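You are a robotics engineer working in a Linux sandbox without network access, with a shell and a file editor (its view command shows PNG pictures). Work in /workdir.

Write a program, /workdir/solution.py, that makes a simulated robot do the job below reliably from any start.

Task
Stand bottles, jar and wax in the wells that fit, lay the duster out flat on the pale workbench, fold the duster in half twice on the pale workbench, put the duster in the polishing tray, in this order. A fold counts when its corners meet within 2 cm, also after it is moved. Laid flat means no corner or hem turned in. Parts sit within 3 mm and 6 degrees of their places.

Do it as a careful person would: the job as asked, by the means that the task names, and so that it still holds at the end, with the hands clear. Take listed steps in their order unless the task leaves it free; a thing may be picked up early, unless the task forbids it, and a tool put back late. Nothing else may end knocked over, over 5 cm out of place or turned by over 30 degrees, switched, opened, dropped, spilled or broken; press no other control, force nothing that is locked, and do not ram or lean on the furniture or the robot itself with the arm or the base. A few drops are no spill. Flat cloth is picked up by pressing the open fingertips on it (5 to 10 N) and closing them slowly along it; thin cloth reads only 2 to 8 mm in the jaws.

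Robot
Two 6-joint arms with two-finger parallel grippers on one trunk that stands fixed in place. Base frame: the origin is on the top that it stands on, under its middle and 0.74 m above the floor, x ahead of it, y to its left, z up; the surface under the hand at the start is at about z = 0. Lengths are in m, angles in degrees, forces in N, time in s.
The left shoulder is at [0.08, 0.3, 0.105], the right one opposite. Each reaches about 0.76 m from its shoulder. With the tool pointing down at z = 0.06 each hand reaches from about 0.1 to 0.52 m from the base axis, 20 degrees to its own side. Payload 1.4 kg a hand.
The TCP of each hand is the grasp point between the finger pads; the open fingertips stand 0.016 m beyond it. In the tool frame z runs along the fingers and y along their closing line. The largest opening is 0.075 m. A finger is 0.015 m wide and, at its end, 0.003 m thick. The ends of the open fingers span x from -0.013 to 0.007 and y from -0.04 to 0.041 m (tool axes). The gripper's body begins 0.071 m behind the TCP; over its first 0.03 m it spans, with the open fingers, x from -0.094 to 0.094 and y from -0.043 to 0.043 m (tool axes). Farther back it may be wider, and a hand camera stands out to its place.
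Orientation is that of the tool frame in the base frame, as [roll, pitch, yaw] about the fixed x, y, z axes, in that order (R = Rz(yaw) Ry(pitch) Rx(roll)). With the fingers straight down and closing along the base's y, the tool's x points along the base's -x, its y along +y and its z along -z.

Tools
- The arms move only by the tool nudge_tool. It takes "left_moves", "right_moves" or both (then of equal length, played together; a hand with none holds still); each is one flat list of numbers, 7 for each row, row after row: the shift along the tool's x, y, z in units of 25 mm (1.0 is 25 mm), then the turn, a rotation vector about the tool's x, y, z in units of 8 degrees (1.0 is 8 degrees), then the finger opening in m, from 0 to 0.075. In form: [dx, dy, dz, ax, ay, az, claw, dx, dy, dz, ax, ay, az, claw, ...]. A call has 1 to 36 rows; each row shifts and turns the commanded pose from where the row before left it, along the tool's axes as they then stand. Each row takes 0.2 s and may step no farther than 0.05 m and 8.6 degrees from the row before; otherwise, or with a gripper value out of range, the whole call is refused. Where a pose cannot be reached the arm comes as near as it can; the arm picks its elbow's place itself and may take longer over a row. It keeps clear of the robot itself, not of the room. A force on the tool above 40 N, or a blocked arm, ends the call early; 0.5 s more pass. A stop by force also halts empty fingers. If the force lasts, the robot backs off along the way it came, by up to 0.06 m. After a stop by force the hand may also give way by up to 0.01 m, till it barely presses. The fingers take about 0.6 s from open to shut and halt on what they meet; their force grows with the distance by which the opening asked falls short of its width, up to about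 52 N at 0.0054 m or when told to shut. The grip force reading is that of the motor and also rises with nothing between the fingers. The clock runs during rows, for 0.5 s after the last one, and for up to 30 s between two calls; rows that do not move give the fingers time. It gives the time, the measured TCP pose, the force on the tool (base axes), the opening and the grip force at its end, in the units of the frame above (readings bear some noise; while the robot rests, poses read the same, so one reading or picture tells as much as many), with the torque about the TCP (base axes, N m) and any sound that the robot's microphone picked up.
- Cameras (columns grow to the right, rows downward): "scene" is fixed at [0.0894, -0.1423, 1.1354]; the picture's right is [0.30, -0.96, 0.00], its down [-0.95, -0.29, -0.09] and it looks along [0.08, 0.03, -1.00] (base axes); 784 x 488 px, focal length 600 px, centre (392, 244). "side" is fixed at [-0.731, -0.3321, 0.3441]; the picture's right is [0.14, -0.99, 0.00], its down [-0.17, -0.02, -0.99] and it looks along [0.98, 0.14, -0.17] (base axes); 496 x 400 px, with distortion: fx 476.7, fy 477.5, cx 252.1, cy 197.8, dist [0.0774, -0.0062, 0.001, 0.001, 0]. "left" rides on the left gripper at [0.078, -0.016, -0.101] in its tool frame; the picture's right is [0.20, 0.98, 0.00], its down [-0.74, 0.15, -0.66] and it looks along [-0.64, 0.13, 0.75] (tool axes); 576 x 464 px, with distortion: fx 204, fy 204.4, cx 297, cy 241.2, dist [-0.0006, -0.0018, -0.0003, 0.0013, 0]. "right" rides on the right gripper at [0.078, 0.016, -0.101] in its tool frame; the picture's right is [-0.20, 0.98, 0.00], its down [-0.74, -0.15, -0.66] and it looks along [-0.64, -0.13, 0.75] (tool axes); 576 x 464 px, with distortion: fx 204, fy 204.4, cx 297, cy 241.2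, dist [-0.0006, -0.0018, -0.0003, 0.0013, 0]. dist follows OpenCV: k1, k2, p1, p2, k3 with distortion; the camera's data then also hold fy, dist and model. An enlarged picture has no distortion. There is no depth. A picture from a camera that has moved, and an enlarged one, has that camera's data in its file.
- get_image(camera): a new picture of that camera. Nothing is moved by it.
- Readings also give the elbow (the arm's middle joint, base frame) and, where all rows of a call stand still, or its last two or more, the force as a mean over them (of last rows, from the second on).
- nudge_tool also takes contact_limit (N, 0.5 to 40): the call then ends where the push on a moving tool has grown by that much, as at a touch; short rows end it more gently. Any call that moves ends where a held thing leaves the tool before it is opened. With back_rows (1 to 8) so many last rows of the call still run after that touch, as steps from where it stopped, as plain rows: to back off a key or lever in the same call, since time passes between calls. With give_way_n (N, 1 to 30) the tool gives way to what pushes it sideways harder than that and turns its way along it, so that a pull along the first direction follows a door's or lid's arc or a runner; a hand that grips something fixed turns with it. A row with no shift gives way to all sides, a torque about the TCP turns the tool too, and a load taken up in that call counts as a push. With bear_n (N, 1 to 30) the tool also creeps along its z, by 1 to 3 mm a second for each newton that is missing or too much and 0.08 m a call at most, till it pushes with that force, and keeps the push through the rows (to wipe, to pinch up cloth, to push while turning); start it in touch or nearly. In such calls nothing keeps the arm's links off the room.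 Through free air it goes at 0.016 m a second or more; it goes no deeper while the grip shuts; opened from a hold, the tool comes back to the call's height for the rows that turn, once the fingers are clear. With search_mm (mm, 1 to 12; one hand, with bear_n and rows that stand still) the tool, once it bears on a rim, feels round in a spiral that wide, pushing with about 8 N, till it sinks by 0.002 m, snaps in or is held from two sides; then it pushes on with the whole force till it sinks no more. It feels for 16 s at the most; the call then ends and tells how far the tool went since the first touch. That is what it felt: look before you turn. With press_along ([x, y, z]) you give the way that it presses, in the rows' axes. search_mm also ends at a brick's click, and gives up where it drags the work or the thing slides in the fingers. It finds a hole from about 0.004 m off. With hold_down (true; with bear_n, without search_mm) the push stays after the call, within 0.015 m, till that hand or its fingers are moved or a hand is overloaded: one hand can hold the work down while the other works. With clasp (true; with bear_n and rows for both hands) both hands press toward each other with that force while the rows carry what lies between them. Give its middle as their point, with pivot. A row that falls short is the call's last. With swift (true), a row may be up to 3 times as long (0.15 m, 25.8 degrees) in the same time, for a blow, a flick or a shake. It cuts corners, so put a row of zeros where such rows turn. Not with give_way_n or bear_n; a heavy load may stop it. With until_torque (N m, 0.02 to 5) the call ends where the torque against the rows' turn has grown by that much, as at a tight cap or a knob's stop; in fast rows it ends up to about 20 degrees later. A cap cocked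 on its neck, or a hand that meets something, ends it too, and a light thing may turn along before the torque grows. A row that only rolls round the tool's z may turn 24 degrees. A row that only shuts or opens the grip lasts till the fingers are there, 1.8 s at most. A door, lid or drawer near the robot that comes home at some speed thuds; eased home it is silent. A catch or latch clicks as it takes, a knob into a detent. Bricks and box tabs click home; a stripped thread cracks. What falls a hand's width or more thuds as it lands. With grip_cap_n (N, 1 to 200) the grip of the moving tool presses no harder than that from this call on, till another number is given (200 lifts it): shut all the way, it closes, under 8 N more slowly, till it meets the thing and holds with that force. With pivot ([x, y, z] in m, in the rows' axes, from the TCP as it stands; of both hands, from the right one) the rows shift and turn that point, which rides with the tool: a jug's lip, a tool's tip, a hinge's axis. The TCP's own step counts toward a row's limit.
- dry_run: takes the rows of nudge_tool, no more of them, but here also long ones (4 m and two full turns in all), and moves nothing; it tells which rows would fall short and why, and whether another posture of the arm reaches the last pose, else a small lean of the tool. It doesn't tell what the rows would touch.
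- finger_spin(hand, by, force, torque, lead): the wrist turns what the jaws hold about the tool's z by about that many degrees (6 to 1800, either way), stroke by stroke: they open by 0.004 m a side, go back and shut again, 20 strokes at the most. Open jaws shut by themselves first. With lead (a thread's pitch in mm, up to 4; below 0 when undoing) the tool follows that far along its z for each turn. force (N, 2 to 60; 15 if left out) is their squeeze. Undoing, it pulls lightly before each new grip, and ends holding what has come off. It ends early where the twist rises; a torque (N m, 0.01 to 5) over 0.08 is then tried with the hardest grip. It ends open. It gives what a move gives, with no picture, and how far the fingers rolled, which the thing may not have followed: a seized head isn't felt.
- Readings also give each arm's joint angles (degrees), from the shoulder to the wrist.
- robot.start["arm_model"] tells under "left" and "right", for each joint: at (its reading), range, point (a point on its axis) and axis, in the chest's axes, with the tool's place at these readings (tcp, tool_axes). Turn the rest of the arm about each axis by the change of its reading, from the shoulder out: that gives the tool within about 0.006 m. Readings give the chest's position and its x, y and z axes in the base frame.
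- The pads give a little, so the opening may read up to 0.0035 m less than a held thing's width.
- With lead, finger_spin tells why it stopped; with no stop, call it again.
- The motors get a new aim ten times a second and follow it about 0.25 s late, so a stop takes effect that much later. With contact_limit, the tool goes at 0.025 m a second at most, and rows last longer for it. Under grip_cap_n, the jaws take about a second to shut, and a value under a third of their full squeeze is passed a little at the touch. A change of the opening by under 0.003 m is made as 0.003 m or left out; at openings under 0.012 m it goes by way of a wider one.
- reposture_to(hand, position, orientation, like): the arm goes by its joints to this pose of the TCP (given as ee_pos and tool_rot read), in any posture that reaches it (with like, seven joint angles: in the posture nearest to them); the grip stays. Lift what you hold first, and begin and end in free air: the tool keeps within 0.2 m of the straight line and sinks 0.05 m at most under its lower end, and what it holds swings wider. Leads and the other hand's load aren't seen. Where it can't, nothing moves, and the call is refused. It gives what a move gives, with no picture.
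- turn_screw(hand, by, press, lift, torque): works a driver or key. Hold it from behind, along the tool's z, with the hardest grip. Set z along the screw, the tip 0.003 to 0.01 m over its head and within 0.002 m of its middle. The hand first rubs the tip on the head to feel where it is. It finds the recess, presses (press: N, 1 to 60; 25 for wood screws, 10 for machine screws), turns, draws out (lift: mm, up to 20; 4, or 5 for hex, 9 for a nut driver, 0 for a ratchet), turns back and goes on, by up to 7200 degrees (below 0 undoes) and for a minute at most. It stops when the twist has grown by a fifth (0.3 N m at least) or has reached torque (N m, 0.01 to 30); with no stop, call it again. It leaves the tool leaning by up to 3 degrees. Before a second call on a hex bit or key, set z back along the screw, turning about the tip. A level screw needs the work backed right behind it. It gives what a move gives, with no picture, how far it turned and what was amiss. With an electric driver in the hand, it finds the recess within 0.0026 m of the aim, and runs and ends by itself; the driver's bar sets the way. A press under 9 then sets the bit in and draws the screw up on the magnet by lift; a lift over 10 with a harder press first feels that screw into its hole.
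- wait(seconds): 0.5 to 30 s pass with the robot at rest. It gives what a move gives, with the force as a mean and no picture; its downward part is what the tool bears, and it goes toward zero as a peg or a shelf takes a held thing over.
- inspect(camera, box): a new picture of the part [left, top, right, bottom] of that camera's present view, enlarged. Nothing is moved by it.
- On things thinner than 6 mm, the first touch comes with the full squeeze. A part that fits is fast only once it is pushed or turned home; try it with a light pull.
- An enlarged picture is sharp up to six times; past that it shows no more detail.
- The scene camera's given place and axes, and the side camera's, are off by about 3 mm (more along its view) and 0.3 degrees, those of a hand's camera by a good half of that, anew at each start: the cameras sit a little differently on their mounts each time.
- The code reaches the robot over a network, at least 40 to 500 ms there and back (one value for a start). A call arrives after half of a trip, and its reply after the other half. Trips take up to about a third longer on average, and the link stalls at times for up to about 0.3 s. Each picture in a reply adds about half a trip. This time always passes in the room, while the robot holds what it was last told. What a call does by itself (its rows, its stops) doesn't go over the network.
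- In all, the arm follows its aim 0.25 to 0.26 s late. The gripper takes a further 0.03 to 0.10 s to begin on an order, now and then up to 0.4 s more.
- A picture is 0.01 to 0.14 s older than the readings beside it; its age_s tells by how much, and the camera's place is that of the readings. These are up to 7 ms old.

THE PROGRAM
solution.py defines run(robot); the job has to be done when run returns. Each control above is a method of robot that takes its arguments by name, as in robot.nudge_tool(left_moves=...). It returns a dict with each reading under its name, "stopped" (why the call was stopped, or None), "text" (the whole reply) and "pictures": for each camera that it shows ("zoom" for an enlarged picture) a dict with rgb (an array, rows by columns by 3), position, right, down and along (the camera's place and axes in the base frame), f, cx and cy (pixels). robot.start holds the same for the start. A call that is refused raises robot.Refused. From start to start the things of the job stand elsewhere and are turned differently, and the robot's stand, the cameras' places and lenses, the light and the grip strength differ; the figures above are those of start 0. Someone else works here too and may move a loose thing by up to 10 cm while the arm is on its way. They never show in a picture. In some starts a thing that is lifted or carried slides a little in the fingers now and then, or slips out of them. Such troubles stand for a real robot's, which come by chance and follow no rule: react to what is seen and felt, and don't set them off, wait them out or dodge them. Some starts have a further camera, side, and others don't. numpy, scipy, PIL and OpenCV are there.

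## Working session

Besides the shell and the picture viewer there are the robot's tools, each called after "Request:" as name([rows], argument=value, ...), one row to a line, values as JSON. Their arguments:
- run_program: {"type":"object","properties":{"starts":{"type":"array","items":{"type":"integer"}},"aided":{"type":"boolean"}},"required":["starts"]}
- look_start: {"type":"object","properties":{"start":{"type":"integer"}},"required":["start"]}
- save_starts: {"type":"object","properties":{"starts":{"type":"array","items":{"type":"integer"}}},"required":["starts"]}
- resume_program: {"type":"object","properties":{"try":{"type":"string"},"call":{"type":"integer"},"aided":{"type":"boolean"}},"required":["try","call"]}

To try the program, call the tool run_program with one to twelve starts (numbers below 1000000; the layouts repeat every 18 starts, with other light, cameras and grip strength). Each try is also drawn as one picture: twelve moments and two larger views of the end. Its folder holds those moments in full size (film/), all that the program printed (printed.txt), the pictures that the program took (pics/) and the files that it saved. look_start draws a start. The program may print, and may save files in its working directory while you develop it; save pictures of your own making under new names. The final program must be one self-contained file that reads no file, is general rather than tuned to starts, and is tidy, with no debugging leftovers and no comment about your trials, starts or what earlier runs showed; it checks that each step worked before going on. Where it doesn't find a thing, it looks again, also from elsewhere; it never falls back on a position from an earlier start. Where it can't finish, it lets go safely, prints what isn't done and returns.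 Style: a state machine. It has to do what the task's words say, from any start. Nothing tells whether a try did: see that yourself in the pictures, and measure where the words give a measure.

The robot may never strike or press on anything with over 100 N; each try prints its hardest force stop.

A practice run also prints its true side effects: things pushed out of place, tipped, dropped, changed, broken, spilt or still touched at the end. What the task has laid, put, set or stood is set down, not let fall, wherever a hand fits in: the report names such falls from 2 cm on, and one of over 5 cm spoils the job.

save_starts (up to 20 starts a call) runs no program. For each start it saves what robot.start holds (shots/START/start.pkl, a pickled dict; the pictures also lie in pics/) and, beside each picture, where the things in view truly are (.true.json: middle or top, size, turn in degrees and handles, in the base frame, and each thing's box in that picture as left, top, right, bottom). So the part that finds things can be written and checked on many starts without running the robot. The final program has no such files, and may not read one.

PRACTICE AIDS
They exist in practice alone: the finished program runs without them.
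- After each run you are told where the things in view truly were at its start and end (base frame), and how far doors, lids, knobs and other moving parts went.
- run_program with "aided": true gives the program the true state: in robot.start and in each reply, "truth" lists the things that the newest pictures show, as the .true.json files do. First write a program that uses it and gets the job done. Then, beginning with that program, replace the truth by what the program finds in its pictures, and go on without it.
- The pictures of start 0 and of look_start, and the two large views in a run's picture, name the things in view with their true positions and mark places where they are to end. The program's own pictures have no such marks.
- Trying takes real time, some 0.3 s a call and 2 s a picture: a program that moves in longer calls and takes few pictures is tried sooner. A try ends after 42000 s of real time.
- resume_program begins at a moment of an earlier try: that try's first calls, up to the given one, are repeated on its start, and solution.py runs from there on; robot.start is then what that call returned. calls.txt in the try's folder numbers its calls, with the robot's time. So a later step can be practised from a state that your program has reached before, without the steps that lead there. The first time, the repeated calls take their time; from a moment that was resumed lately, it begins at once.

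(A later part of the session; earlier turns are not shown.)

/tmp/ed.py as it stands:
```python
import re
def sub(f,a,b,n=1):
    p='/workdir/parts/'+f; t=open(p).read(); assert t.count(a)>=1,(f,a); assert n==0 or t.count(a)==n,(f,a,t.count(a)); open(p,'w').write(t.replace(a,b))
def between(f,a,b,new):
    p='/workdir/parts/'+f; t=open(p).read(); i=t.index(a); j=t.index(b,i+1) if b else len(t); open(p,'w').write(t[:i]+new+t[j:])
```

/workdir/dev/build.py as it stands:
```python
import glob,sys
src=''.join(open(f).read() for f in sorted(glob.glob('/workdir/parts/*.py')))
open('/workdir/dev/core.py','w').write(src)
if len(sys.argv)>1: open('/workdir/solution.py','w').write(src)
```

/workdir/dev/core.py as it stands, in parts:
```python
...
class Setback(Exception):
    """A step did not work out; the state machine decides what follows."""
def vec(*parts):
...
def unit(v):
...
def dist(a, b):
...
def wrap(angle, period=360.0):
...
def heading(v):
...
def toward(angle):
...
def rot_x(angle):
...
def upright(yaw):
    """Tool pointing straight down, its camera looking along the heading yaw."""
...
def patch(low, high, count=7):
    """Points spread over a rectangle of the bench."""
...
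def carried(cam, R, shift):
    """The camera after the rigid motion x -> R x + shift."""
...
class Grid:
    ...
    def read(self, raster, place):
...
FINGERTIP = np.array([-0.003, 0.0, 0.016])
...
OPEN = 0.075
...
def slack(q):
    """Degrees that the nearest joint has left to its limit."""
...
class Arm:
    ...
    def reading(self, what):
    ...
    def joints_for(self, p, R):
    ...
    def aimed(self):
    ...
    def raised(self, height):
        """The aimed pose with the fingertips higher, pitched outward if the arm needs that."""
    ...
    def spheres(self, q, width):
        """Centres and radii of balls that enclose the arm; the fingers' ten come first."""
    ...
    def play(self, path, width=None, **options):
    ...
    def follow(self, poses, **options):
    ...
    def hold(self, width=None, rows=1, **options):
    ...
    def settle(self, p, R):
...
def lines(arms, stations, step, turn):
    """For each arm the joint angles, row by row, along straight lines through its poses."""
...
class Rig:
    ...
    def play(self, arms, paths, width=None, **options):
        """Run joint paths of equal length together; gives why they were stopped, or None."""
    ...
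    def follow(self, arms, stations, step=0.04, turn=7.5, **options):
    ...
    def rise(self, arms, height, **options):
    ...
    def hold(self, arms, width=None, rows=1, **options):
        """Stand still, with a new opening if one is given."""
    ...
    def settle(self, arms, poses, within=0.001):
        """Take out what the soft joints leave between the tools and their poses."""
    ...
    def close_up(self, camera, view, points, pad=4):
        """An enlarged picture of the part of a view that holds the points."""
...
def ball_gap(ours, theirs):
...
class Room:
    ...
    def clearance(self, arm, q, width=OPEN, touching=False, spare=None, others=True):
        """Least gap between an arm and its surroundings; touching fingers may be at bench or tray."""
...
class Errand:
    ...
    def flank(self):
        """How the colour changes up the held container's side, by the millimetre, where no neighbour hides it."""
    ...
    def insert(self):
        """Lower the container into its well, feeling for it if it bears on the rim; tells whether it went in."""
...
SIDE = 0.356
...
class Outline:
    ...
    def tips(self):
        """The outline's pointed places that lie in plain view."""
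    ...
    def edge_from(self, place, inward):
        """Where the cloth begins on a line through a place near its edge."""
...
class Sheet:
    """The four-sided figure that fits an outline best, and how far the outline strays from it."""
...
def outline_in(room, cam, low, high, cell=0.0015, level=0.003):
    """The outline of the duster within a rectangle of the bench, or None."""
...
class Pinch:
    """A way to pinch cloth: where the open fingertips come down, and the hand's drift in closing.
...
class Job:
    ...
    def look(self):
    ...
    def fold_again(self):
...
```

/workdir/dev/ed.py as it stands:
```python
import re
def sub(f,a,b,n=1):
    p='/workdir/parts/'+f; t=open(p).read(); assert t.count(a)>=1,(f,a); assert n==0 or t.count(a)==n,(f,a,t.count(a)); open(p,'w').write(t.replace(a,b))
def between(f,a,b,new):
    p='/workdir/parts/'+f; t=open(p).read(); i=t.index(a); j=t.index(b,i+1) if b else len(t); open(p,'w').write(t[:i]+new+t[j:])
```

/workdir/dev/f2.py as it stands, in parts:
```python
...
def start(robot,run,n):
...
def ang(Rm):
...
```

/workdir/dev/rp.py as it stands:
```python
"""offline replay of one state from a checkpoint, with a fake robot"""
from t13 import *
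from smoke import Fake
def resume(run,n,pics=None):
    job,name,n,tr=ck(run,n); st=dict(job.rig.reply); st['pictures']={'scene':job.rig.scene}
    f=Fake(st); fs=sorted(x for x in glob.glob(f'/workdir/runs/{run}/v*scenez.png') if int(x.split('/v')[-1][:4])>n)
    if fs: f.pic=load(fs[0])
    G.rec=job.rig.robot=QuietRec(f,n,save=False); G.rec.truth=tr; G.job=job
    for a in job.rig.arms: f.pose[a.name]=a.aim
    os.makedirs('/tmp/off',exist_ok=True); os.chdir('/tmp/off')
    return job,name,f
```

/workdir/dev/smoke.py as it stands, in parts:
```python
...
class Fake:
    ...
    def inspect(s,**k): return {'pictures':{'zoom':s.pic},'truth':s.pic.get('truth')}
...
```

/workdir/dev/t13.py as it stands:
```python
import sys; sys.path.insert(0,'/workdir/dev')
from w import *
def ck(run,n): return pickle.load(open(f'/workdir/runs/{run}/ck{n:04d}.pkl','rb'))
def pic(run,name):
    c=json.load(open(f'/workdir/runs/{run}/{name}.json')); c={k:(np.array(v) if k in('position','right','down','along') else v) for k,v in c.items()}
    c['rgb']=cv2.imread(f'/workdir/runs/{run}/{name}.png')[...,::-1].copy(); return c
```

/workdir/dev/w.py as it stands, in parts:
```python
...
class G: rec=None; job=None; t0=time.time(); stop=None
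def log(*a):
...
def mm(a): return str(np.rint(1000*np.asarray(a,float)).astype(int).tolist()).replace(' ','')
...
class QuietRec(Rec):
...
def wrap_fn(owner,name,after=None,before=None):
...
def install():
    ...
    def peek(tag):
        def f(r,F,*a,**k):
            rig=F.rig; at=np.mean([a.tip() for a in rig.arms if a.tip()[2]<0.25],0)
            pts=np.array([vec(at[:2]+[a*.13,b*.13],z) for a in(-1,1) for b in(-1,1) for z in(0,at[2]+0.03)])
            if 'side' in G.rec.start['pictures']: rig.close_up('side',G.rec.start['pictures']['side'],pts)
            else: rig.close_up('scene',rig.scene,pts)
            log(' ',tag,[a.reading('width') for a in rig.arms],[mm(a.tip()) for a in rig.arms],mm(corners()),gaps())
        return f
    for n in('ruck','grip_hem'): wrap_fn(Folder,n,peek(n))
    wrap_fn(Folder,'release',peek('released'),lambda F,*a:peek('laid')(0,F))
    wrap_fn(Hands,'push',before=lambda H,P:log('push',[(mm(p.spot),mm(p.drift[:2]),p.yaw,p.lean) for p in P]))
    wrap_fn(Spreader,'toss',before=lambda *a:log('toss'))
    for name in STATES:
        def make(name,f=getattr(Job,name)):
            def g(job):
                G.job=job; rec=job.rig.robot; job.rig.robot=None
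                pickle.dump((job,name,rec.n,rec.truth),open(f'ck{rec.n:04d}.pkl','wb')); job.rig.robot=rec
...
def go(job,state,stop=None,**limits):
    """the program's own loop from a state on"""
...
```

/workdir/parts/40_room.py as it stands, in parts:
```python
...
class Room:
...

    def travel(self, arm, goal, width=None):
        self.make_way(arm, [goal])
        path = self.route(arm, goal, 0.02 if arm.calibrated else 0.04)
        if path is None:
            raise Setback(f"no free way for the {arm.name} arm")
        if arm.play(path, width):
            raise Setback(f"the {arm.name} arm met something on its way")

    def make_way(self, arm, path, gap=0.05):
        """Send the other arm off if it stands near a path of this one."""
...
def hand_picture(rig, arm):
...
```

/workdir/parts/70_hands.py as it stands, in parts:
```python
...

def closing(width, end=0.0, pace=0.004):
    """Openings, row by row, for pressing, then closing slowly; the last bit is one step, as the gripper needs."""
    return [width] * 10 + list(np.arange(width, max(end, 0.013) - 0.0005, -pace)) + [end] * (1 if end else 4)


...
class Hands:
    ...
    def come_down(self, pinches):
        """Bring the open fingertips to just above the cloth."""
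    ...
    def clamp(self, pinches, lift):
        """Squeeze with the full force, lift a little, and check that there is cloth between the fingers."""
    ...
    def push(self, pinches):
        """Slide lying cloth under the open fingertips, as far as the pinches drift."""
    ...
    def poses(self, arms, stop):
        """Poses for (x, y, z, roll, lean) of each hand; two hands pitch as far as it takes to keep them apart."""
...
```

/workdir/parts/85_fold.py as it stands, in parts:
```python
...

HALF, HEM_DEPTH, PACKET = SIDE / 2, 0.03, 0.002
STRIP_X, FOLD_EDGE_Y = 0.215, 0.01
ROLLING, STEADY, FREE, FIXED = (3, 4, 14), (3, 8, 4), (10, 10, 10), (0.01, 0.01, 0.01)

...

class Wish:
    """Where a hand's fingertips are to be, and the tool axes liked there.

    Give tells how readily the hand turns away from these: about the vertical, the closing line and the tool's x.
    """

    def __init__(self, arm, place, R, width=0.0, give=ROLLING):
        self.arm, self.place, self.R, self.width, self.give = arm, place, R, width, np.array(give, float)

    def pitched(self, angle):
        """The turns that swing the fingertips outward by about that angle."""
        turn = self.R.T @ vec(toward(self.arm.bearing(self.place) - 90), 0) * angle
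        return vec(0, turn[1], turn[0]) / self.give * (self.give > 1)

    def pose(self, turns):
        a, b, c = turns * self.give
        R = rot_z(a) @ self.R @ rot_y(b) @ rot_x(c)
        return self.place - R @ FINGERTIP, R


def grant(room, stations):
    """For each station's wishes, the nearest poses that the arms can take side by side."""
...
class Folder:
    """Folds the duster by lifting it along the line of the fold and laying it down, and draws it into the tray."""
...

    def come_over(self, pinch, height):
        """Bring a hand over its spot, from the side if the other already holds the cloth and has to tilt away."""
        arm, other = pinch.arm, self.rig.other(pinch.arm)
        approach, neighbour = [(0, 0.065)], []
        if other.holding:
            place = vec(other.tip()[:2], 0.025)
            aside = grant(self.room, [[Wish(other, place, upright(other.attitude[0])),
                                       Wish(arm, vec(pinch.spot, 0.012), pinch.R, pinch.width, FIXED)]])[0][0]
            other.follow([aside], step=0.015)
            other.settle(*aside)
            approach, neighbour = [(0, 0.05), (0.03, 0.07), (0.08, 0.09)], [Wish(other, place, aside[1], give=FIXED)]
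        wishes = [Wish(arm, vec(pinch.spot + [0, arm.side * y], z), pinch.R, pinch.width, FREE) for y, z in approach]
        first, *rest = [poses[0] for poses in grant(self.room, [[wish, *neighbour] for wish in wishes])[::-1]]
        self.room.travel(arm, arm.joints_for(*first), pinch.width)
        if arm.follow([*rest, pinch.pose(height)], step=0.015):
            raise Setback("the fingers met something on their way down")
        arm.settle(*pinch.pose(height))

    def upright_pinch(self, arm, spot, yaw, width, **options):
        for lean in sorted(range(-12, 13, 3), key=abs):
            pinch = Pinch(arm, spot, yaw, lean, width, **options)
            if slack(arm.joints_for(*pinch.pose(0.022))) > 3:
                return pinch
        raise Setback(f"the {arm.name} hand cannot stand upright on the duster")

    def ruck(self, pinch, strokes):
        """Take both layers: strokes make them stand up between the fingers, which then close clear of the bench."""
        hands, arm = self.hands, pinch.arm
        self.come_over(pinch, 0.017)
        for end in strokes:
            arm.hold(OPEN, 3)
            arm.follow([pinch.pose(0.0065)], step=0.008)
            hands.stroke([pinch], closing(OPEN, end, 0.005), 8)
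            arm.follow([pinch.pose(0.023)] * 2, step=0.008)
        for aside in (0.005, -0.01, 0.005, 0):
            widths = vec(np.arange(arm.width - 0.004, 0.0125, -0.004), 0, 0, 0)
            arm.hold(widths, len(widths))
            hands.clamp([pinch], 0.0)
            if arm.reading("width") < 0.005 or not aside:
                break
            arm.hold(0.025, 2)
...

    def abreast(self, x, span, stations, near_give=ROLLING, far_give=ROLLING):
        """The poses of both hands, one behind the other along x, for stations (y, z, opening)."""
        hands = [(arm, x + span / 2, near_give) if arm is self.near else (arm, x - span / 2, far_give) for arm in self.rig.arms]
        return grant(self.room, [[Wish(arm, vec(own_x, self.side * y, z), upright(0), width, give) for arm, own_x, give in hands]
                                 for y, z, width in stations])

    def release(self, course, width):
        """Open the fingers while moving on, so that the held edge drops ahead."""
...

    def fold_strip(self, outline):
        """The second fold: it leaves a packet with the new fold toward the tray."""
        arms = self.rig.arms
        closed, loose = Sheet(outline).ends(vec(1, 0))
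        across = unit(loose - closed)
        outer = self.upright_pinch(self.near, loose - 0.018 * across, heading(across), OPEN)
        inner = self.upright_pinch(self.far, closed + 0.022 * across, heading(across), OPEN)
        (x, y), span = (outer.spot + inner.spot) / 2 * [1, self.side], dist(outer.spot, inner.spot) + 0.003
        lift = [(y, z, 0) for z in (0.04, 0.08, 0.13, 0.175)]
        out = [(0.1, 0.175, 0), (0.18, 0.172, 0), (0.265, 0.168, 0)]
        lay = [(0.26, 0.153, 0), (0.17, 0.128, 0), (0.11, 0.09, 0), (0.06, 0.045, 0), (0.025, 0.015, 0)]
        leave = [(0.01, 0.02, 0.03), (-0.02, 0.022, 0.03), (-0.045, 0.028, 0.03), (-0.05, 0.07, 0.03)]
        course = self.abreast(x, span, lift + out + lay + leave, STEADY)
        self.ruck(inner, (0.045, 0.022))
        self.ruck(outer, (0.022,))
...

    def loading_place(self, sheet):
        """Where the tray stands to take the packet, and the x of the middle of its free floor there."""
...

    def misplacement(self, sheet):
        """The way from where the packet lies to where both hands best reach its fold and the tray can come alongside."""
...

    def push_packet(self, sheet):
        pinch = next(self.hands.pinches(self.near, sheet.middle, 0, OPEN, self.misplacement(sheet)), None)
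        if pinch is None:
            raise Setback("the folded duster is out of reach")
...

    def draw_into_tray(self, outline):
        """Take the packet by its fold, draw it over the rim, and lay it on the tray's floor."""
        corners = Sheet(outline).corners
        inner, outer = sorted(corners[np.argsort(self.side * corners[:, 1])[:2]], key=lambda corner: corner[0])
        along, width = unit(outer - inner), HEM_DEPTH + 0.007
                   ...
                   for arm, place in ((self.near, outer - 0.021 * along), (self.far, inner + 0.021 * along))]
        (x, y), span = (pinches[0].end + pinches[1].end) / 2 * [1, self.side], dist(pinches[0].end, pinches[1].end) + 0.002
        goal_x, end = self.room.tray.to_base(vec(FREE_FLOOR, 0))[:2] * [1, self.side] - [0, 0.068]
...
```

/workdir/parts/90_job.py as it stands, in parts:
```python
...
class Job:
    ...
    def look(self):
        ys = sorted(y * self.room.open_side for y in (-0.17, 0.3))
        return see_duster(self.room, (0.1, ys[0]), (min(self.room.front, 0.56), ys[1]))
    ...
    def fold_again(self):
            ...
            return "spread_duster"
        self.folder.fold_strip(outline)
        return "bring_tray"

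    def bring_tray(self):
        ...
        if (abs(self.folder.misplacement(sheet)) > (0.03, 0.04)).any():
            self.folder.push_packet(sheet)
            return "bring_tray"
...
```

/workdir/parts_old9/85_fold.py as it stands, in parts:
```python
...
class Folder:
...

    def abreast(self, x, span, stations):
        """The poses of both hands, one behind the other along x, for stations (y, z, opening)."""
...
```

```bash
cd /workdir; cat > /tmp/k.py <<'E'
from rp import *
job,name,f=resume('085_start9',330); F=job.folder; s=1
R=upright(0)@rot_x(-52*s); up=R[:,1]*np.sign(R[2,1])
for y0 in(-0.06,0.0,0.03):
  outer=vec(0.375,y0)
  def pose(inset,depth,z,w=0.04): return vec(outer+[-inset,depth],z)+up*w/2-R@FINGERTIP,R
  qs=[F.far.joints_for(*pose(*a)) for a in((0.059,-0.07,0.05),(0.059,-0.02,0.004),(0.059,0.022,0.003),(0.022,0.022,0.003))]
  print(y0,'far slack',[int(slack(q)) for q in qs],[mm(F.room.clearance(F.far,q,0.04,touching=True,others=False)) for q in qs])
  for along in(0.05,0.07,0.09,0.11):
    out=[]
    for lean in(0,8,15,22):
      p=Pinch(F.near,outer+[-0.008-OPEN/2,along],-90,lean,OPEN,(-OPEN/2,0)); q=F.near.joints_for(*p.pose(0.003,0.36))
      out.append((int(slack(q)),int(1000*ball_gap(F.near.spheres(q,0.048),F.far.spheres(qs[2],0.04)))))
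    print('  ',along,out)
# outer-block case
import copy
for t in F.room.tray.containers: t.foot=t.foot.copy(); t.foot[0]=0.56-t.foot[0]; t.foot[1]=-0.59-t.foot[1]
for y0 in(-0.06,-0.03,0.0,0.03):
  outer=vec(0.375,y0); qs=[F.far.joints_for(*pose(*a)) for a in((0.059,-0.05,0.06),(0.059,-0.02,0.004),(0.059,0.022,0.003),(0.022,0.022,0.003))]
  print(y0,[mm(F.room.clearance(F.far,q,0.04,touching=True,others=False)) for q in qs])
E
dev/py /tmp/k.py
```

```text
-0.06 far slack [30, 32, 35, 34] ['30', '12', '11', '11']
   0.05 [(18, -38), (28, -22), (37, -12), (45, -11)]
   0.07 [(21, -19), (30, -22), (38, -19), (45, -9)]
   0.09 [(23, -25), (31, -18), (39, -6), (46, 5)]
   0.11 [(25, -8), (33, 0), (39, 11), (46, 23)]
0.0 far slack [33, 37, 40, 38] ['55', '12', '11', '11']
   0.05 [(25, -38), (33, -22), (39, -12), (46, -11)]
   0.07 [(26, -19), (33, -22), (40, -19), (46, -9)]
   0.09 [(28, -25), (34, -18), (40, -6), (45, 5)]
   0.11 [(29, -8), (35, 0), (40, 11), (44, 23)]
0.03 far slack [35, 39, 42, 40] ['58', '12', '11', '11']
   0.05 [(27, -38), (34, -22), (40, -12), (45, -11)]
   0.07 [(28, -20), (34, -22), (40, -19), (45, -9)]
   0.09 [(29, -25), (35, -18), (39, -6), (44, 5)]
   0.11 [(30, -8), (35, 0), (39, 11), (43, 23)]
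-0.06 ['-6', '-6', '9', '-2']
-0.03 ['16', '3', '11', '11']
0.0 ['44', '12', '11', '11']
0.03 ['61', '12', '11', '11']
```

```bash
cd /workdir; cat > /tmp/k.py <<'E'
from rp import *
job,name,f=resume('085_start9',330); F=job.folder; s=1
outer=vec(0.375,0)
for tilt,w in((58,0.035),(64,0.035),(68,0.035),(64,0.028)):
  R=upright(0)@rot_x(-tilt*s); up=R[:,1]*np.sign(R[2,1])
  def pose(inset,depth,z): return vec(outer+[-inset,depth],z)+up*w/2-R@FINGERTIP,R
  qs=[F.far.joints_for(*pose(*a)) for a in((0.059,-0.05,0.05),(0.059,-0.02,0.004),(0.059,0.012,0.003),(0.022,0.022,0.003))]
  print(tilt,w,'far slack',[int(slack(q)) for q in qs],[mm(F.room.clearance(F.far,q,w,touching=True,others=False)) for q in qs])
  for along in(0.07,0.09,0.1,0.11):
    out=[]
    for lean in(0,8,15,22):
      p=Pinch(F.near,outer+[-0.008-OPEN/2,along],-90,lean,OPEN,(-OPEN/2,0)); q=F.near.joints_for(*p.pose(0.003,0.36))
      A,B=F.near.spheres(q,0.048),F.far.spheres(qs[2],w); D=np.linalg.norm(A[0][:,None]-B[0],axis=2)-A[1][:,None]-B[1]
      out.append((int(1000*D.min()),tuple(int(k) for k in np.unravel_index(D.argmin(),D.shape))))
    print('  ',along,out)
E
dev/py /tmp/k.py
```

```text
58 0.035 far slack [28, 31, 34, 33] ['53', '7', '6', '6']
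   0.07 [(-28, (9, 7)), (-15, (9, 7)), (-3, (9, 7)), (8, (9, 7))]
   0.09 [(-9, (9, 7)), (2, (9, 7)), (13, (9, 7)), (25, (9, 7))]
   0.1 [(0, (9, 7)), (11, (9, 7)), (23, (9, 7)), (35, (9, 7))]
   0.11 [(9, (9, 3)), (21, (9, 3)), (32, (9, 3)), (43, (9, 3))]
64 0.035 far slack [23, 26, 29, 28] ['46', '1', '0', '0']
   0.07 [(-21, (9, 7)), (-8, (9, 7)), (3, (9, 7)), (15, (9, 7))]
   0.09 [(-2, (9, 7)), (9, (9, 7)), (20, (9, 7)), (33, (9, 7))]
   0.1 [(6, (9, 3)), (18, (9, 3)), (28, (9, 3)), (39, (9, 3))]
   0.11 [(13, (9, 3)), (25, (9, 3)), (36, (9, 3)), (47, (9, 3))]
68 0.035 far slack [19, 22, 26, 25] ['39', '-2', '-3', '-3']
   0.07 [(-17, (9, 7)), (-4, (9, 7)), (8, (9, 7)), (20, (9, 7))]
   0.09 [(1, (9, 7)), (13, (9, 7)), (24, (9, 3)), (35, (9, 3))]
   0.1 [(9, (9, 3)), (20, (9, 3)), (31, (9, 3)), (42, (9, 3))]
   0.11 [(16, (9, 3)), (27, (9, 3)), (39, (9, 3)), (50, (9, 3))]
64 0.028 far slack [23, 26, 29, 28] ['42', '1', '0', '0']
   0.07 [(-16, (9, 7)), (-2, (9, 7)), (9, (9, 7)), (21, (9, 7))]
   0.09 [(1, (9, 7)), (14, (9, 7)), (26, (9, 7)), (38, (9, 7))]
   0.1 [(11, (9, 7)), (23, (9, 7)), (34, (9, 3)), (45, (9, 3))]
   0.11 [(18, (9, 3)), (30, (9, 3)), (41, (9, 3)), (53, (9, 3))]
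```

```bash
cd /workdir; cat > /tmp/e.py <<'E'
import sys; sys.path.insert(0,'/workdir/dev')
from ed import *
f='85_fold.py'
sub(f,'''HALF, HEM_DEPTH, PACKET = SIDE / 2, 0.03, 0.002
STRIP_X, FOLD_EDGE_Y = 0.215, 0.01
''','''HALF, HEM_DEPTH, HEM_STEP = SIDE / 2, 0.032, 0.002
STRIP_X, FOLD_EDGE_Y = 0.215, 0.01
SCOOP_TILT, SCOOP_WIDTH, SCOOP_DEPTH, SCOOP_INSET, HEM_INSET = 58, 0.035, 0.022, 0.024, 0.012
''')
sub(f,'''class Wish:''','''class End:
    """The side of the folded duster that lies toward the tray: its corners, and the ways along it and into the cloth."""

    def __init__(self, outline, side):
        corners = Sheet(outline).corners
        self.inner, self.outer = sorted(corners[np.argsort(side * corners[:, 1])[:2]], key=lambda corner: corner[0])
        self.outline, self.along = outline, unit(self.outer - self.inner)
        self.yaw = heading(self.along)
        self.inward = side * toward(self.yaw + 90)


class Wish:''')
between(f,'    def come_over(','    def abreast(','''    def come_over(self, pinch, height):
        """Bring a hand over its spot, from the side if the other already holds the cloth and has to tilt away."""
        arm, other = pinch.arm, self.rig.other(pinch.arm)
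        approach, neighbour = [(0, 0.065)], []
        if other.holding:
            place = vec(other.tip()[:2], 0.02)
            aside = grant(self.room, [[Wish(other, place, other.aimed()[1]),
                                       Wish(arm, vec(pinch.spot, 0.012), pinch.R, pinch.width, FIXED)]])[0][0]
            other.follow([aside], step=0.015)
            other.settle(*aside)
            approach, neighbour = [(0, 0.05), (0.03, 0.07), (0.08, 0.09)], [Wish(other, place, aside[1], give=FIXED)]
        wishes = [Wish(arm, vec(pinch.spot + [0, arm.side * y], z), pinch.R, pinch.width, FREE) for y, z in approach]
        first, *rest = [poses[0] for poses in grant(self.room, [[wish, *neighbour] for wish in wishes])[::-1]]
        self.room.travel(arm, arm.joints_for(*first), pinch.width)
        if arm.follow([*rest, pinch.pose(height)], step=0.015):
            raise Setback("the fingers met something on their way down")
        arm.settle(*pinch.pose(height))

    def hem_pinch(self, arm, end, place):
        """The upright pinch that has one finger on the bench and one on the cloth, and gathers the edge toward that."""
        width = HEM_DEPTH + 0.009
        spot = end.outline.edge_from(place, end.inward) + (HEM_DEPTH - width / 2) * end.inward
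        for lean in sorted(range(-12, 13, 3), key=abs):
            pinch = Pinch(arm, spot, end.yaw, lean, width, end.inward * width / 2, HEM_STEP)
            if slack(arm.joints_for(*pinch.pose(0.022))) > 3:
                return pinch
        raise Setback(f"the {arm.name} hand cannot stand upright on the duster")

    def grip_hem(self, pinch):
        self.come_over(pinch, 0.02)
        pinch.arm.follow([pinch.pose(0.009)], step=0.008)
        self.hands.stroke([pinch], closing(pinch.width, pace=0.0031, dwell=2), 8)
        self.hands.clamp([pinch], 0.014)

    def scoop(self, end):
        """Take both layers at the open corner: one hand raises them into a tunnel, and the other slips a finger in."""
        near, far = self.near, self.far
        R = upright(end.yaw) @ rot_x(-SCOOP_TILT * self.side)

        def pose(inset, depth, z, width=SCOOP_WIDTH):
            lower_tip = vec(end.outer - inset * end.along + depth * end.inward, z)
            return lower_tip + np.sign(R[2, 1]) * R[:, 1] * width / 2 - R @ FINGERTIP, R

        stroke = Pinch(near, end.outer + 0.125 * end.inward - (0.008 + OPEN / 2) * end.along, end.yaw - 90 * self.side, 8, OPEN,
                       -OPEN / 2 * end.along)
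        tunnel = 0.059
        self.hands.come_down([stroke])
        self.hands.stroke([stroke], closing(OPEN, 0.046, 0.005), 8)
        self.room.travel(far, far.joints_for(*pose(tunnel, -0.04, 0.05)), SCOOP_WIDTH, gap=0.03)
        far.follow([pose(tunnel, -0.018, 0.012)], step=0.015)
        far.follow([pose(tunnel, -0.015, 0.003)], step=0.008)
        far.settle(*pose(tunnel, -0.015, 0.003))
        self.mark("before")
        far.follow([pose(tunnel, 0.012, 0.003)], step=0.006)
        self.mark("in")
        near.follow([near.raised(0.02), (near.aimed()[0] + vec(0.05 * end.inward, 0.07), near.aimed()[1])], step=0.015)
        far.follow([pose(tunnel, SCOOP_DEPTH + 0.002, 0.003), pose(SCOOP_INSET, SCOOP_DEPTH + 0.002, 0.003)], step=0.006)
        self.mark("traced")
        widths = vec(np.arange(SCOOP_WIDTH - 0.005, 0.0125, -0.005), 0, 0, 0)
        far.play([far.joints_for(*pose(SCOOP_INSET, SCOOP_DEPTH + 0.002, 0.003 + 0.25 * (SCOOP_WIDTH - w), w)) for w in widths], widths)
        far.hold(rows=2, grip_cap_n=40)
        far.follow([pose(SCOOP_INSET, SCOOP_DEPTH, 0.025, 0)], step=0.01, grip_cap_n=200)
        self.mark("shut")
        far.holding = far.reading("width") > 0.0015
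        if not far.holding:
            far.follow([pose(SCOOP_INSET, SCOOP_DEPTH, 0.01, 0)])
            far.follow([pose(SCOOP_INSET, -0.02, 0.01, 0.02)], step=0.008, width=0.02)
            self.rig.rise([far], 0.05)
            raise Setback("the fingers did not get under both layers")

    def mark(self, tag):
        pass

''')
between(f,'    def fold_strip(','    def loading_place(','''    def holding_end(self, grips, stations):
        """The poses of both hands for stations of the held end of the strip.

        A grip is how far from the open corner a hand holds the cloth, along the end and into the strip. A station
        is the place of that corner, the end's heading, the slope down which the cloth runs, the opening, and the hands' rolls.
        """
        def wish(arm, corner, yaw, slope, width, rolls):
            inset, depth = grips[arm]
            run = vec(np.cos(np.radians(slope)) * self.side * toward(yaw + 90), -np.sin(np.radians(slope)))
            return Wish(arm, corner - vec(inset * toward(yaw), 0) + depth * run, upright(yaw) @ rot_x(self.side * rolls[arm is self.far]),
                        width, STEADY if arm is self.far else ROLLING)

        return grant(self.room, [[wish(arm, *station) for arm in self.rig.arms] for station in stations])

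    def trailing_corner(self, expected):
        """The open corner of the strip's end that still lies on the bench, and the heading of that end."""
        low, high = expected - [0.1, 0.13], expected + [0.07, 0.13]
        views = (lambda: self.rig.close_up("scene", self.rig.scene, patch(low, high)), lambda: hand_picture(self.rig, self.far))
        for view in views:
            outline = outline_in(self.room, view(), low, high)
            for tip in outline.tips() if outline else ():
                if dist(tip.place, expected) < 0.05 and abs(wrap(tip.inward + 135 * self.side)) < 25:
                    flanks = [outline.rim[(tip.index + way * np.arange(5, 55)) % len(outline.rim)] for way in (1, -1)]
                    edge = min(flanks, key=lambda flank: flank[:, 0].std())
                    return tip.place, wrap(heading(np.linalg.svd(edge - edge.mean(0))[2][1]), 180)
        return expected, 0.0

    def fold_strip(self, outline):
        """The second fold: draw one end of the strip up toward the tray, and lay it back on the other end."""
        hands, arms, side = self.hands, self.rig.arms, self.side
        end = End(outline, side)
        hem = self.hem_pinch(self.near, end, end.inner + HEM_INSET * end.along)
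        grips = {self.far: (SCOOP_INSET, SCOOP_DEPTH - 0.004), self.near: ((end.outer - hem.end) @ end.along + 0.002, HEM_DEPTH)}
        (x, y), top = end.outer, -0.19 * side
        lift = self.holding_end(grips, [(vec(x, y + (top - y) * share, z), end.yaw * (1 - share), slope, 0, rolls) for share, z, slope, rolls in (
            (0.02, 0.04, 15, (0, -55)), (0.2, 0.08, 30, (10, -45)), (0.5, 0.13, 40, (20, -35)), (0.8, 0.165, 50, (30, -20)), (1, 0.18, 55, (40, -10)))])
        self.scoop(end)
        self.grip_hem(hem)
        hands.run(arms, lines(arms, lift + lift[-1:] * 2, 0.015, 7.5))
        self.mark("raised")
        corner, yaw = self.trailing_corner(vec(x, top + 0.26 * side))
        ahead = side * toward(yaw + 90)
        lay = [(0.004 - z, z, 90, 0) for z in (0.176, 0.135, 0.095, 0.058)] + [(-0.009, 0.02, 150, 0), (0, 0.011, 180, 0)]
        leave = [(0.014, 0.014, 180, 0.026), (0.045, 0.016, 180, 0.026), (0.06, 0.055, 180, 0.026)]
        course = self.holding_end(grips, [(vec(corner + run * ahead, z), yaw, slope, width, (45, 0)) for run, z, slope, width in lay + leave])
        hands.run(arms, lines(arms, course[:2], 0.012, 7.5))
        self.mark("arc")
        hands.run(arms, lines(arms, course[2:4], 0.012, 7.5))
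        self.mark("low")
        hands.run(arms, lines(arms, course[4:-3], 0.01, 7.5))
        self.release(course[-3:], 0.026)

''')
between(f,'        corners = Sheet(outline).corners\n        inner, outer = sorted','        (x, y), span = (pinches[0].end','''        fold = End(outline, self.side)
        pinches = [self.hem_pinch(self.near, fold, fold.outer - 0.021 * fold.along),
                   self.hem_pinch(self.far, fold, fold.inner + 0.021 * fold.along)]
''')
sub(f,'(3, 4, 14), (3, 8, 4),','(3, 4, 14), (2, 6, 4),')
sub(f,'''    def abreast(self, x, span, stations, near_give=ROLLING, far_give=ROLLING):''','''    def abreast(self, x, span, stations):''')
sub(f,'''        hands = [(arm, x + span / 2, near_give) if arm is self.near else (arm, x - span / 2, far_give) for arm in self.rig.arms]
        return grant(self.room, [[Wish(arm, vec(own_x, self.side * y, z), upright(0), width, give) for arm, own_x, give in hands]
                                 for y, z, width in stations])''','''        return grant(self.room, [[Wish(arm, vec(x + arm.side * self.side * span / 2, self.side * y, z), upright(0), width)
                                  for arm in self.rig.arms] for y, z, width in stations])''')
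sub(f,'''    def push_packet(self, sheet):
        pinch = next(self.hands.pinches(self.near, sheet.middle, 0, OPEN, self.misplacement(sheet)), None)
''','''    def push(self, spot, yaw, way):
        """Slide the folded duster under the fingertips of one hand."""
        pinch = next(self.hands.pinches(self.near, spot, yaw, OPEN, way), None)
''')
f='70_hands.py'
sub(f,'''def closing(width, end=0.0, pace=0.004):''','''def closing(width, end=0.0, pace=0.004, dwell=1):''')
sub(f,'''list(np.arange(width, max(end, 0.013) - 0.0005, -pace))''','''list(np.arange(width, max(end, 0.013) - 0.0005, -pace).repeat(dwell))''')
f='40_room.py'
sub(f,'''    def travel(self, arm, goal, width=None):
        self.make_way(arm, [goal])''','''    def travel(self, arm, goal, width=None, gap=0.05):
        self.make_way(arm, [goal], gap)''')
f='90_job.py'
sub(f,'''            self.folder.push_packet(sheet)''','''            self.folder.push(sheet.middle, 0, self.folder.misplacement(sheet))''')
sub(f,'''        self.folder.fold_strip(outline)
''','''        way = vec(STRIP_END, 0) - End(outline, self.room.open_side).outer
        if (abs(way) > 0.02).any():
            self.folder.push(outline.middle, -90 * self.room.open_side, way)
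            return "fold_again"
        self.folder.fold_strip(outline)
''')
sub('85_fold.py','STRIP_X, FOLD_EDGE_Y = 0.215, 0.01','STRIP_X, STRIP_END, FOLD_EDGE_Y = 0.215, 0.37, 0.01')
sub(f,'''        ys = sorted(y * self.room.open_side for y in (-0.17, 0.3))''','''        ys = sorted(y * self.room.open_side for y in (-0.17, 0.37))''')
E
python3 /tmp/e.py; python3 dev/build.py; python3 - <<'E'
import re
p='/workdir/dev/w.py'; t=open(p).read()
t=t.replace("for n in('ruck','grip_hem'): wrap_fn(Folder,n,peek(n))","""wrap_fn(Folder,'grip_hem',peek('hem'))
    def mark(F,tag):
        if tag in('before','in','traced','shut'):
            F.far.hold(); G.rec.inspect(camera=F.far.name,box=[180,110,420,290]); log('   ',tag,[float(a.reading('width')) for a in F.rig.arms],mm(F.far.tip()),mm(corners()))
            if tag in('before','shut') and 'side' in G.rec.start['pictures']: F.rig.close_up('side',G.rec.start['pictures']['side'],np.array([vec(F.far.tip()[:2]+[a*.06,F.side*b],z) for a in(-1,1) for b in(-.03,.15) for z in(0,.06)]))
        else: peek(tag)(0,F)
    Folder.mark=mark
    wrap_fn(Folder,'trailing_corner',lambda r,F,e:log('  trailing',mm(r[0]),'%.1f'%r[1],'expected',mm(e),mm(corners())))""")
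open(p,'w').write(t)
E
cat > solution.py <<'E'
import sys; sys.path.insert(0,'/workdir/dev')
import f2
from w import *
def run(robot):
    job=f2.start(robot,'085_start9',330)
    go(job,'fold_again',stop='stow_duster',fold_again=4,park_tray=0,spread_duster=0,bring_tray=1)
E
cat dev/rp.py | head -50
```

```text
"""offline replay of one state from a checkpoint, with a fake robot"""
from t13 import *
from smoke import Fake
def resume(run,n,pics=None):
    job,name,n,tr=ck(run,n); st=dict(job.rig.reply); st['pictures']={'scene':job.rig.scene}
    f=Fake(st); fs=sorted(x for x in glob.glob(f'/workdir/runs/{run}/v*scenez.png') if int(x.split('/v')[-1][:4])>n)
    if fs: f.pic=load(fs[0])
    G.rec=job.rig.robot=QuietRec(f,n,save=False); G.rec.truth=tr; G.job=job
    for a in job.rig.arms: f.pose[a.name]=a.aim
    os.makedirs('/tmp/off',exist_ok=True); os.chdir('/tmp/off')
    return job,name,f
```

```bash
cd /workdir; cat > /tmp/k.py <<'E'
from rp import *
import f2
job,name,f=resume('085_start9',330); F=job.folder; G.rec.start['pictures']={'scene':job.rig.scene}; install()
if os.path.exists('/tmp/off/log.txt'): os.remove('/tmp/off/log.txt')
print(job.fold_again())
f.pic=carried(f.pic,np.eye(3),vec(-0.005,0.153,0))
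og=Folder.holding_end
def he(F,g,st):
    c=og(F,g,st)
    for k in c: log('   ',[f2.ang(p[1])+' '+mm(p[0]+p[1]@FINGERTIP) for p in k])
    return c
Folder.holding_end=he
import core; core.hand_picture=lambda rig,arm: f.pic
t=time.time()
try: print(job.fold_again())
finally: print(time.time()-t); os.system('cut -c1-200 /tmp/off/log.txt')
E
dev/py /tmp/k.py; sed -n 1,40p dev/smoke.py
```

```text
330 == fold_again t=629 wall 0 cpu 1
333 see [[374,205,1],[373,-152,1],[374,-155,4],[374,199,6]] 0.51 top 0.006 share 0.50 [353,176,356,176] stray 5 whole 1 [357, 360, 7, 4, 351, 354]
333 push [('[291,25]', '[-9,152]', -90, 0)]
338 == fold_again t=629 wall 0 cpu 1
341 see [[374,205,1],[373,-152,1],[374,-155,4],[374,199,6]] 0.51 top 0.006 share 0.50 [353,176,356,176] stray 3 whole 0 [357, 360, 7, 4, 351, 354]
fold_again
spread_duster
0.6657226085662842
from w import *
from t12 import setup
from scipy.spatial.transform import Rotation as Ro
class Fake:
    Refused=RuntimeError
    def __init__(s,st):
        s.start=st; s.rep=dict(st); s.pic=st['pictures']['scene']; s.thick=0.0019; s.rows=0
        s.pose={n:(np.array(st[n+'_ee_pos']),Ro.from_euler('xyz',st[n+'_tool_rot'],degrees=True).as_matrix()) for n in('left','right')}
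    def nudge_tool(s,**k):
        s.rep=dict(s.rep,stopped=None,text='',truth=None)
        for n in('left','right'):
            p,R=s.pose[n]
            for r in np.reshape(k.get(n+'_moves',[]),(-1,7)):
                lim=3 if k.get('swift') else 1; s.rows+=1
                assert np.linalg.norm(r[:3])*.025<=.05*lim and np.linalg.norm(r[3:6])*8<=8.6*lim and 0<=r[6]<=.075,r
                p=p+R@r[:3]*.025; R=R@rot(r[3:6]*8); s.rep[n+'_width']=max(r[6],s.thick)
            s.pose[n]=p,R; s.rep[n+'_ee_pos']=p; s.rep[n+'_tool_rot']=Ro.from_matrix(R).as_euler('xyz',degrees=True)
        return s.rep
    def wait(s,**k): return s.rep
    def get_image(s,camera,**k): return {'pictures':{camera:s.start['pictures'].get(camera,s.pic) if camera!='scene' else s.pic},'truth':s.pic.get('truth')}
    def inspect(s,**k): return {'pictures':{'zoom':s.pic},'truth':s.pic.get('truth')}
def make(s,parked=True):
    os.makedirs('/tmp/off',exist_ok=True); os.chdir('/tmp/off')
    rig,tray,room,T=setup(s); fake=Fake(rig.robot.start); G.rec=QuietRec(fake,save=False); job=Job(G.rec); job.tray.put(vec(tray.middle,tray.yaw))
    job.tray.find_containers(rig.scene); job.room.survey(rig.scene); job.room.open_side=room.open_side
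    for a in job.rig.arms: a.calibrated=True
    P=job.room.grid.places(); job.room.bare|=(abs(P[...,1])<0.55)&(P[...,0]<job.room.front); job.room.survey(rig.scene)
    if parked:
        for t in job.tray.containers: t.foot=job.tray.well(t)
        job.tray.put(vec(0.28,-0.295*room.open_side,tray.yaw+wrap(90-tray.yaw,180))); job.spreader=Spreader(job.hands)
    return job,fake
if __name__=='__main__':
    install()
    if 'e' in sys.argv[1]:
        job,fake=make(9,False); Container.fit_top=lambda t,c,l,top:(top[:2],1)
        for k in range(4):
            e=next_errand(job.room); fake.thick=2*e.thing.radius; e.run(); e.thing.foot=job.tray.well(e.thing)
    if 'f' in sys.argv[1]:
      for s in range(36):
        job,fake=make(s); t0=time.time(); room=job.room
```

```bash
cd /workdir; python3 - <<'E'
t=open('/tmp/k.py').read().replace("try: print(job.fold_again())","try: F.fold_strip(job.look())")
open('/tmp/k.py','w').write(t)
E
dev/py /tmp/k.py 2>&1 | cut -c1-220
```

```text
330 == fold_again t=629 wall 0 cpu 1
333 see [[374,205,1],[373,-152,1],[374,-155,4],[374,199,6]] 0.51 top 0.006 share 0.50 [353,176,356,176] stray 5 whole 1 [357, 360, 7, 4, 351, 354]
333 push [('[291,25]', '[-9,152]', -90, 0)]
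341 see [[374,205,1],[373,-152,1],[374,-155,4],[374,199,6]] 0.51 top 0.006 share 0.50 [353,176,356,176] stray 3 whole 0 [357, 360, 7, 4, 351, 354]
341     ['yaw   0 roll   0 lean   0 [207,28,32]', 'yaw   0 roll  55 lean   0 [349,15,35]']
341     ['yaw   0 roll -10 lean   0 [207,-9,64]', 'yaw   0 roll  45 lean   0 [349,-22,71]']
341     ['yaw   0 roll -20 lean   0 [207,-70,109]', 'yaw   0 roll  35 lean   0 [349,-81,118]']
341     ['yaw   0 roll -31 lean   0 [207,-131,140]', 'yaw   0 roll  20 lean   1 [349,-140,151]']
341     ['yaw   0 roll -44 lean   0 [207,-172,154]', 'yaw   0 roll  12 lean   9 [349,-180,165]']
350     before [0.046, 0.035] [314,-5,18] [[374,205,1],[373,-152,1],[374,-155,4],[374,199,6]]
353     in [0.046, 0.035] [314,22,18] [[374,205,1],[373,-152,1],[374,-155,4],[374,199,6]]
357     traced [0.046, 0.035] [349,34,18] [[374,205,1],[373,-152,1],[374,-155,4],[374,199,6]]
362     shut [0.046, 0.0019] [349,23,25] [[374,205,1],[373,-152,1],[374,-155,4],[374,199,6]]
370   hem [0.0019, 0.0019] ['[209,33,23]', '[349,23,20]'] [[374,205,1],[373,-152,1],[374,-155,4],[374,199,6]] [357, 360, 7, 4, 351, 354]
372   raised [0.0019, 0.0019] ['[207,-172,154]', '[349,-180,165]'] [[374,205,1],[373,-152,1],[374,-155,4],[374,199,6]] [357, 360, 7, 4, 351, 354]
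373   trailing [373,70] 0.0 expected [373,70] [[374,205,1],[373,-152,1],[374,-155,4],[374,199,6]]
373     ['yaw   0 roll -55 lean   0 [207,-102,144]', 'yaw   1 roll   4 lean  11 [349,-102,158]']
373     ['yaw   0 roll -52 lean   0 [207,-61,103]', 'yaw   0 roll   3 lean   6 [349,-61,117]']
373     ['yaw   0 roll -51 lean   0 [207,-21,63]', 'yaw   0 roll   2 lean   4 [349,-21,77]']
373     ['yaw   0 roll -51 lean   0 [207,16,26]', 'yaw   0 roll   1 lean   3 [349,16,40]']
373     ['yaw   0 roll -57 lean   0 [207,33,4]', 'yaw   0 roll   1 lean  -1 [349,45,11]']
373     ['yaw   0 roll -61 lean   0 [207,38,11]', 'yaw   0 roll   1 lean  -1 [349,52,11]']
373     ['yaw   0 roll -57 lean   2 [207,52,14]', 'yaw   0 roll   5 lean  -2 [349,66,14]']
373     ['yaw   0 roll -58 lean   0 [207,83,16]', 'yaw   2 roll   4 lean   3 [349,97,16]']
373     ['yaw   0 roll -58 lean   0 [207,98,55]', 'yaw   2 roll   8 lean   7 [349,112,55]']
375   arc [0.0019, 0.0019] ['[207,-61,103]', '[349,-61,117]'] [[374,205,1],[373,-152,1],[374,-155,4],[374,199,6]] [357, 360, 7, 4, 351, 354]
377   low [0.0019, 0.0019] ['[207,16,26]', '[349,16,40]'] [[374,205,1],[373,-152,1],[374,-155,4],[374,199,6]] [357, 360, 7, 4, 351, 354]
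379   laid [0.0019, 0.0019] ['[207,38,11]', '[349,52,11]'] [[374,205,1],[373,-152,1],[374,-155,4],[374,199,6]] [357, 360, 7, 4, 351, 354]
381   released [np.float64(0.026), np.float64(0.026)] ['[207,98,55]', '[349,112,55]'] [[374,205,1],[373,-152,1],[374,-155,4],[374,199,6]] [357, 360, 7, 4, 351, 354]
fold_again
5.269585609436035
```

```bash
cd /workdir; python3 - <<'E'
import sys; sys.path.insert(0,'/workdir/dev')
from ed import *
f='85_fold.py'
sub(f,'[(-0.009, 0.02, 150, 0), (0, 0.011, 180, 0)]','[(-0.008, 0.027, 150, 0), (0, 0.012, 180, 0)]')
sub(f,'[(0.014, 0.014, 180, 0.026), (0.045, 0.016, 180, 0.026), (0.06, 0.055, 180, 0.026)]','[(0.011, 0.016, 180, 0.019), (0.045, 0.018, 180, 0.019), (0.06, 0.055, 180, 0.019)]')
sub(f,'''        self.release(course[-3:], 0.026)

    def loading''','''        self.release(course[-3:], 0.019)

    def loading''')
E
python3 dev/build.py; dev/py /tmp/k.py 2>&1 | tail -4 | cut -c1-200
```

```text
379   laid [0.0019, 0.0019] ['[207,38,12]', '[349,52,12]'] [[374,205,1],[373,-152,1],[374,-155,4],[374,199,6]] [357, 360, 7, 4, 351, 354]
381   released [np.float64(0.019), np.float64(0.019)] ['[207,98,55]', '[349,112,55]'] [[374,205,1],[373,-152,1],[374,-155,4],[374,199,6]] [357, 360, 7, 4, 351, 354]
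fold_again
5.263622283935547
```

Request:
resume_program(try="085_start9", call=330, aided=true)

```text
start 9: the program ran to its end; ended at 758 s after 84 calls; force stops 0; side effects: none; picture: runs/107_start9/film.png
truly, at the start (base frame, m): polishing tray middle [0.243, -0.012, 0.014], turned 29.0 degrees; shellac bottle middle [0.284, 0.028, 0.054], turned 29.0 degrees; oil bottle middle [0.244, -0.119, 0.046], turned 29.0 degrees; pumice jar middle [0.323, -0.065, 0.034], turned 29.0 degrees; wax stick middle [0.201, -0.029, 0.044], turned 29.0 degrees; duster middle [0.294, 0.571, 0.017], its own corners [[0.241, 0.458, 0.001], [0.215, 0.587, 0.001], [0.411, 0.645, 0.001], [0.406, 0.59, 0.001]], 27% lying open; pale workbench top [0.16, 0.345, 0.0], turned -90.0 degrees; polishing tray top [0.26, -0.043, 0.006], turned 29.0 degrees
truly, at the end (base frame, m): polishing tray middle [0.279, -0.295, 0.014], turned 90.0 degrees; shellac bottle middle [0.162, -0.38, 0.054], turned 61.0 degrees; oil bottle middle [0.162, -0.325, 0.046], turned 78.0 degrees; pumice jar middle [0.162, -0.265, 0.034], turned 86.0 degrees; wax stick middle [0.162, -0.205, 0.044], turned 97.0 degrees; duster middle [0.277, 0.169, 0.001], its own corners [[0.346, 0.351, 0.001], [0.381, 0.007, 0.001], [0.37, 0.0, 0.002], [0.347, 0.345, 0.006]], 51% lying open; pale workbench top [0.16, 0.345, 0.0], turned -90.0 degrees; polishing tray top [0.315, -0.295, 0.006], turned 90.0 degrees
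```

```bash
cd /workdir; cut -c1-230 runs/107_start9/log.txt; python3 dev/mv.py 107_start9 'v*side*,v*right*,o*' 5 0.7
```

```text
330 == fold_again t=629 wall 4 cpu 0
333 see [[374,205,1],[373,-152,1],[374,-155,4],[374,199,6]] 0.51 top 0.006 share 0.50 [177,354,175,354] stray 3 whole 1 [357, 360, 7, 4, 351, 354]
333 push [('[291,25]', '[-9,152]', -90, 0)]
341 == fold_again t=654 wall 61 cpu 1
343 see [[368,347,1],[366,-6,1],[367,-8,5],[368,342,6]] 0.53 top 0.006 share 0.49 [175,351,176,351] stray 3 whole 1 [353, 355, 7, 4, 348, 350]
357     before [0.0458, 0.0349] [313,-12,17] [[369,347,1],[370,1,1],[373,-1,2],[368,342,5]]
361     in [0.0458, 0.0349] [313,14,18] [[369,347,1],[370,1,1],[371,-1,2],[368,342,5]]
365     traced [0.0461, 0.0349] [349,27,17] [[368,348,1],[380,2,1],[372,7,3],[368,343,6]]
370     shut [0.0461, 0.0013] [349,16,22] [[368,348,1],[379,2,1],[366,-2,10],[368,343,6]]
374   XX Setback('the fingers did not get under both layers') < scoop < fold_strip < fold_again
374 == fold_again t=697 wall 237 cpu 2
377 see [[368,348,1],[379,-2,1],[363,-8,1],[368,343,6]] 0.52 top 0.015 share 0.49 [356,171,347,176] stray 3 whole 1 [350, 356, 7, 17, 345, 351]
388     before [0.0451, 0.0352] [319,-11,17] [[370,348,1],[382,4,1],[373,-2,1],[370,342,4]]
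392     in [0.0451, 0.0352] [319,15,17] [[370,348,1],[381,6,1],[373,1,1],[370,342,4]]
396     traced [0.0451, 0.0352] [354,30,17] [[367,353,1],[403,9,1],[389,3,3],[367,347,6]]
401     shut [0.0451, 0.0013] [356,19,20] [[367,353,1],[402,9,1],[388,4,7],[367,347,6]]
405   XX Setback('the fingers did not get under both layers') < scoop < fold_strip < fold_again
405 == fold_again t=739 wall 359 cpu 3
408 see [[366,353,1],[403,4,1],[392,-3,2],[366,347,6]] 0.51 top 0.013 share 0.49 [355,169,349,176] stray 6 whole 1 [350, 356, 7, 13, 345, 350]
408 push [('[299,169]', '[-30,-3]', -90, 0)]
414 limit fold_again
414 end
16
```

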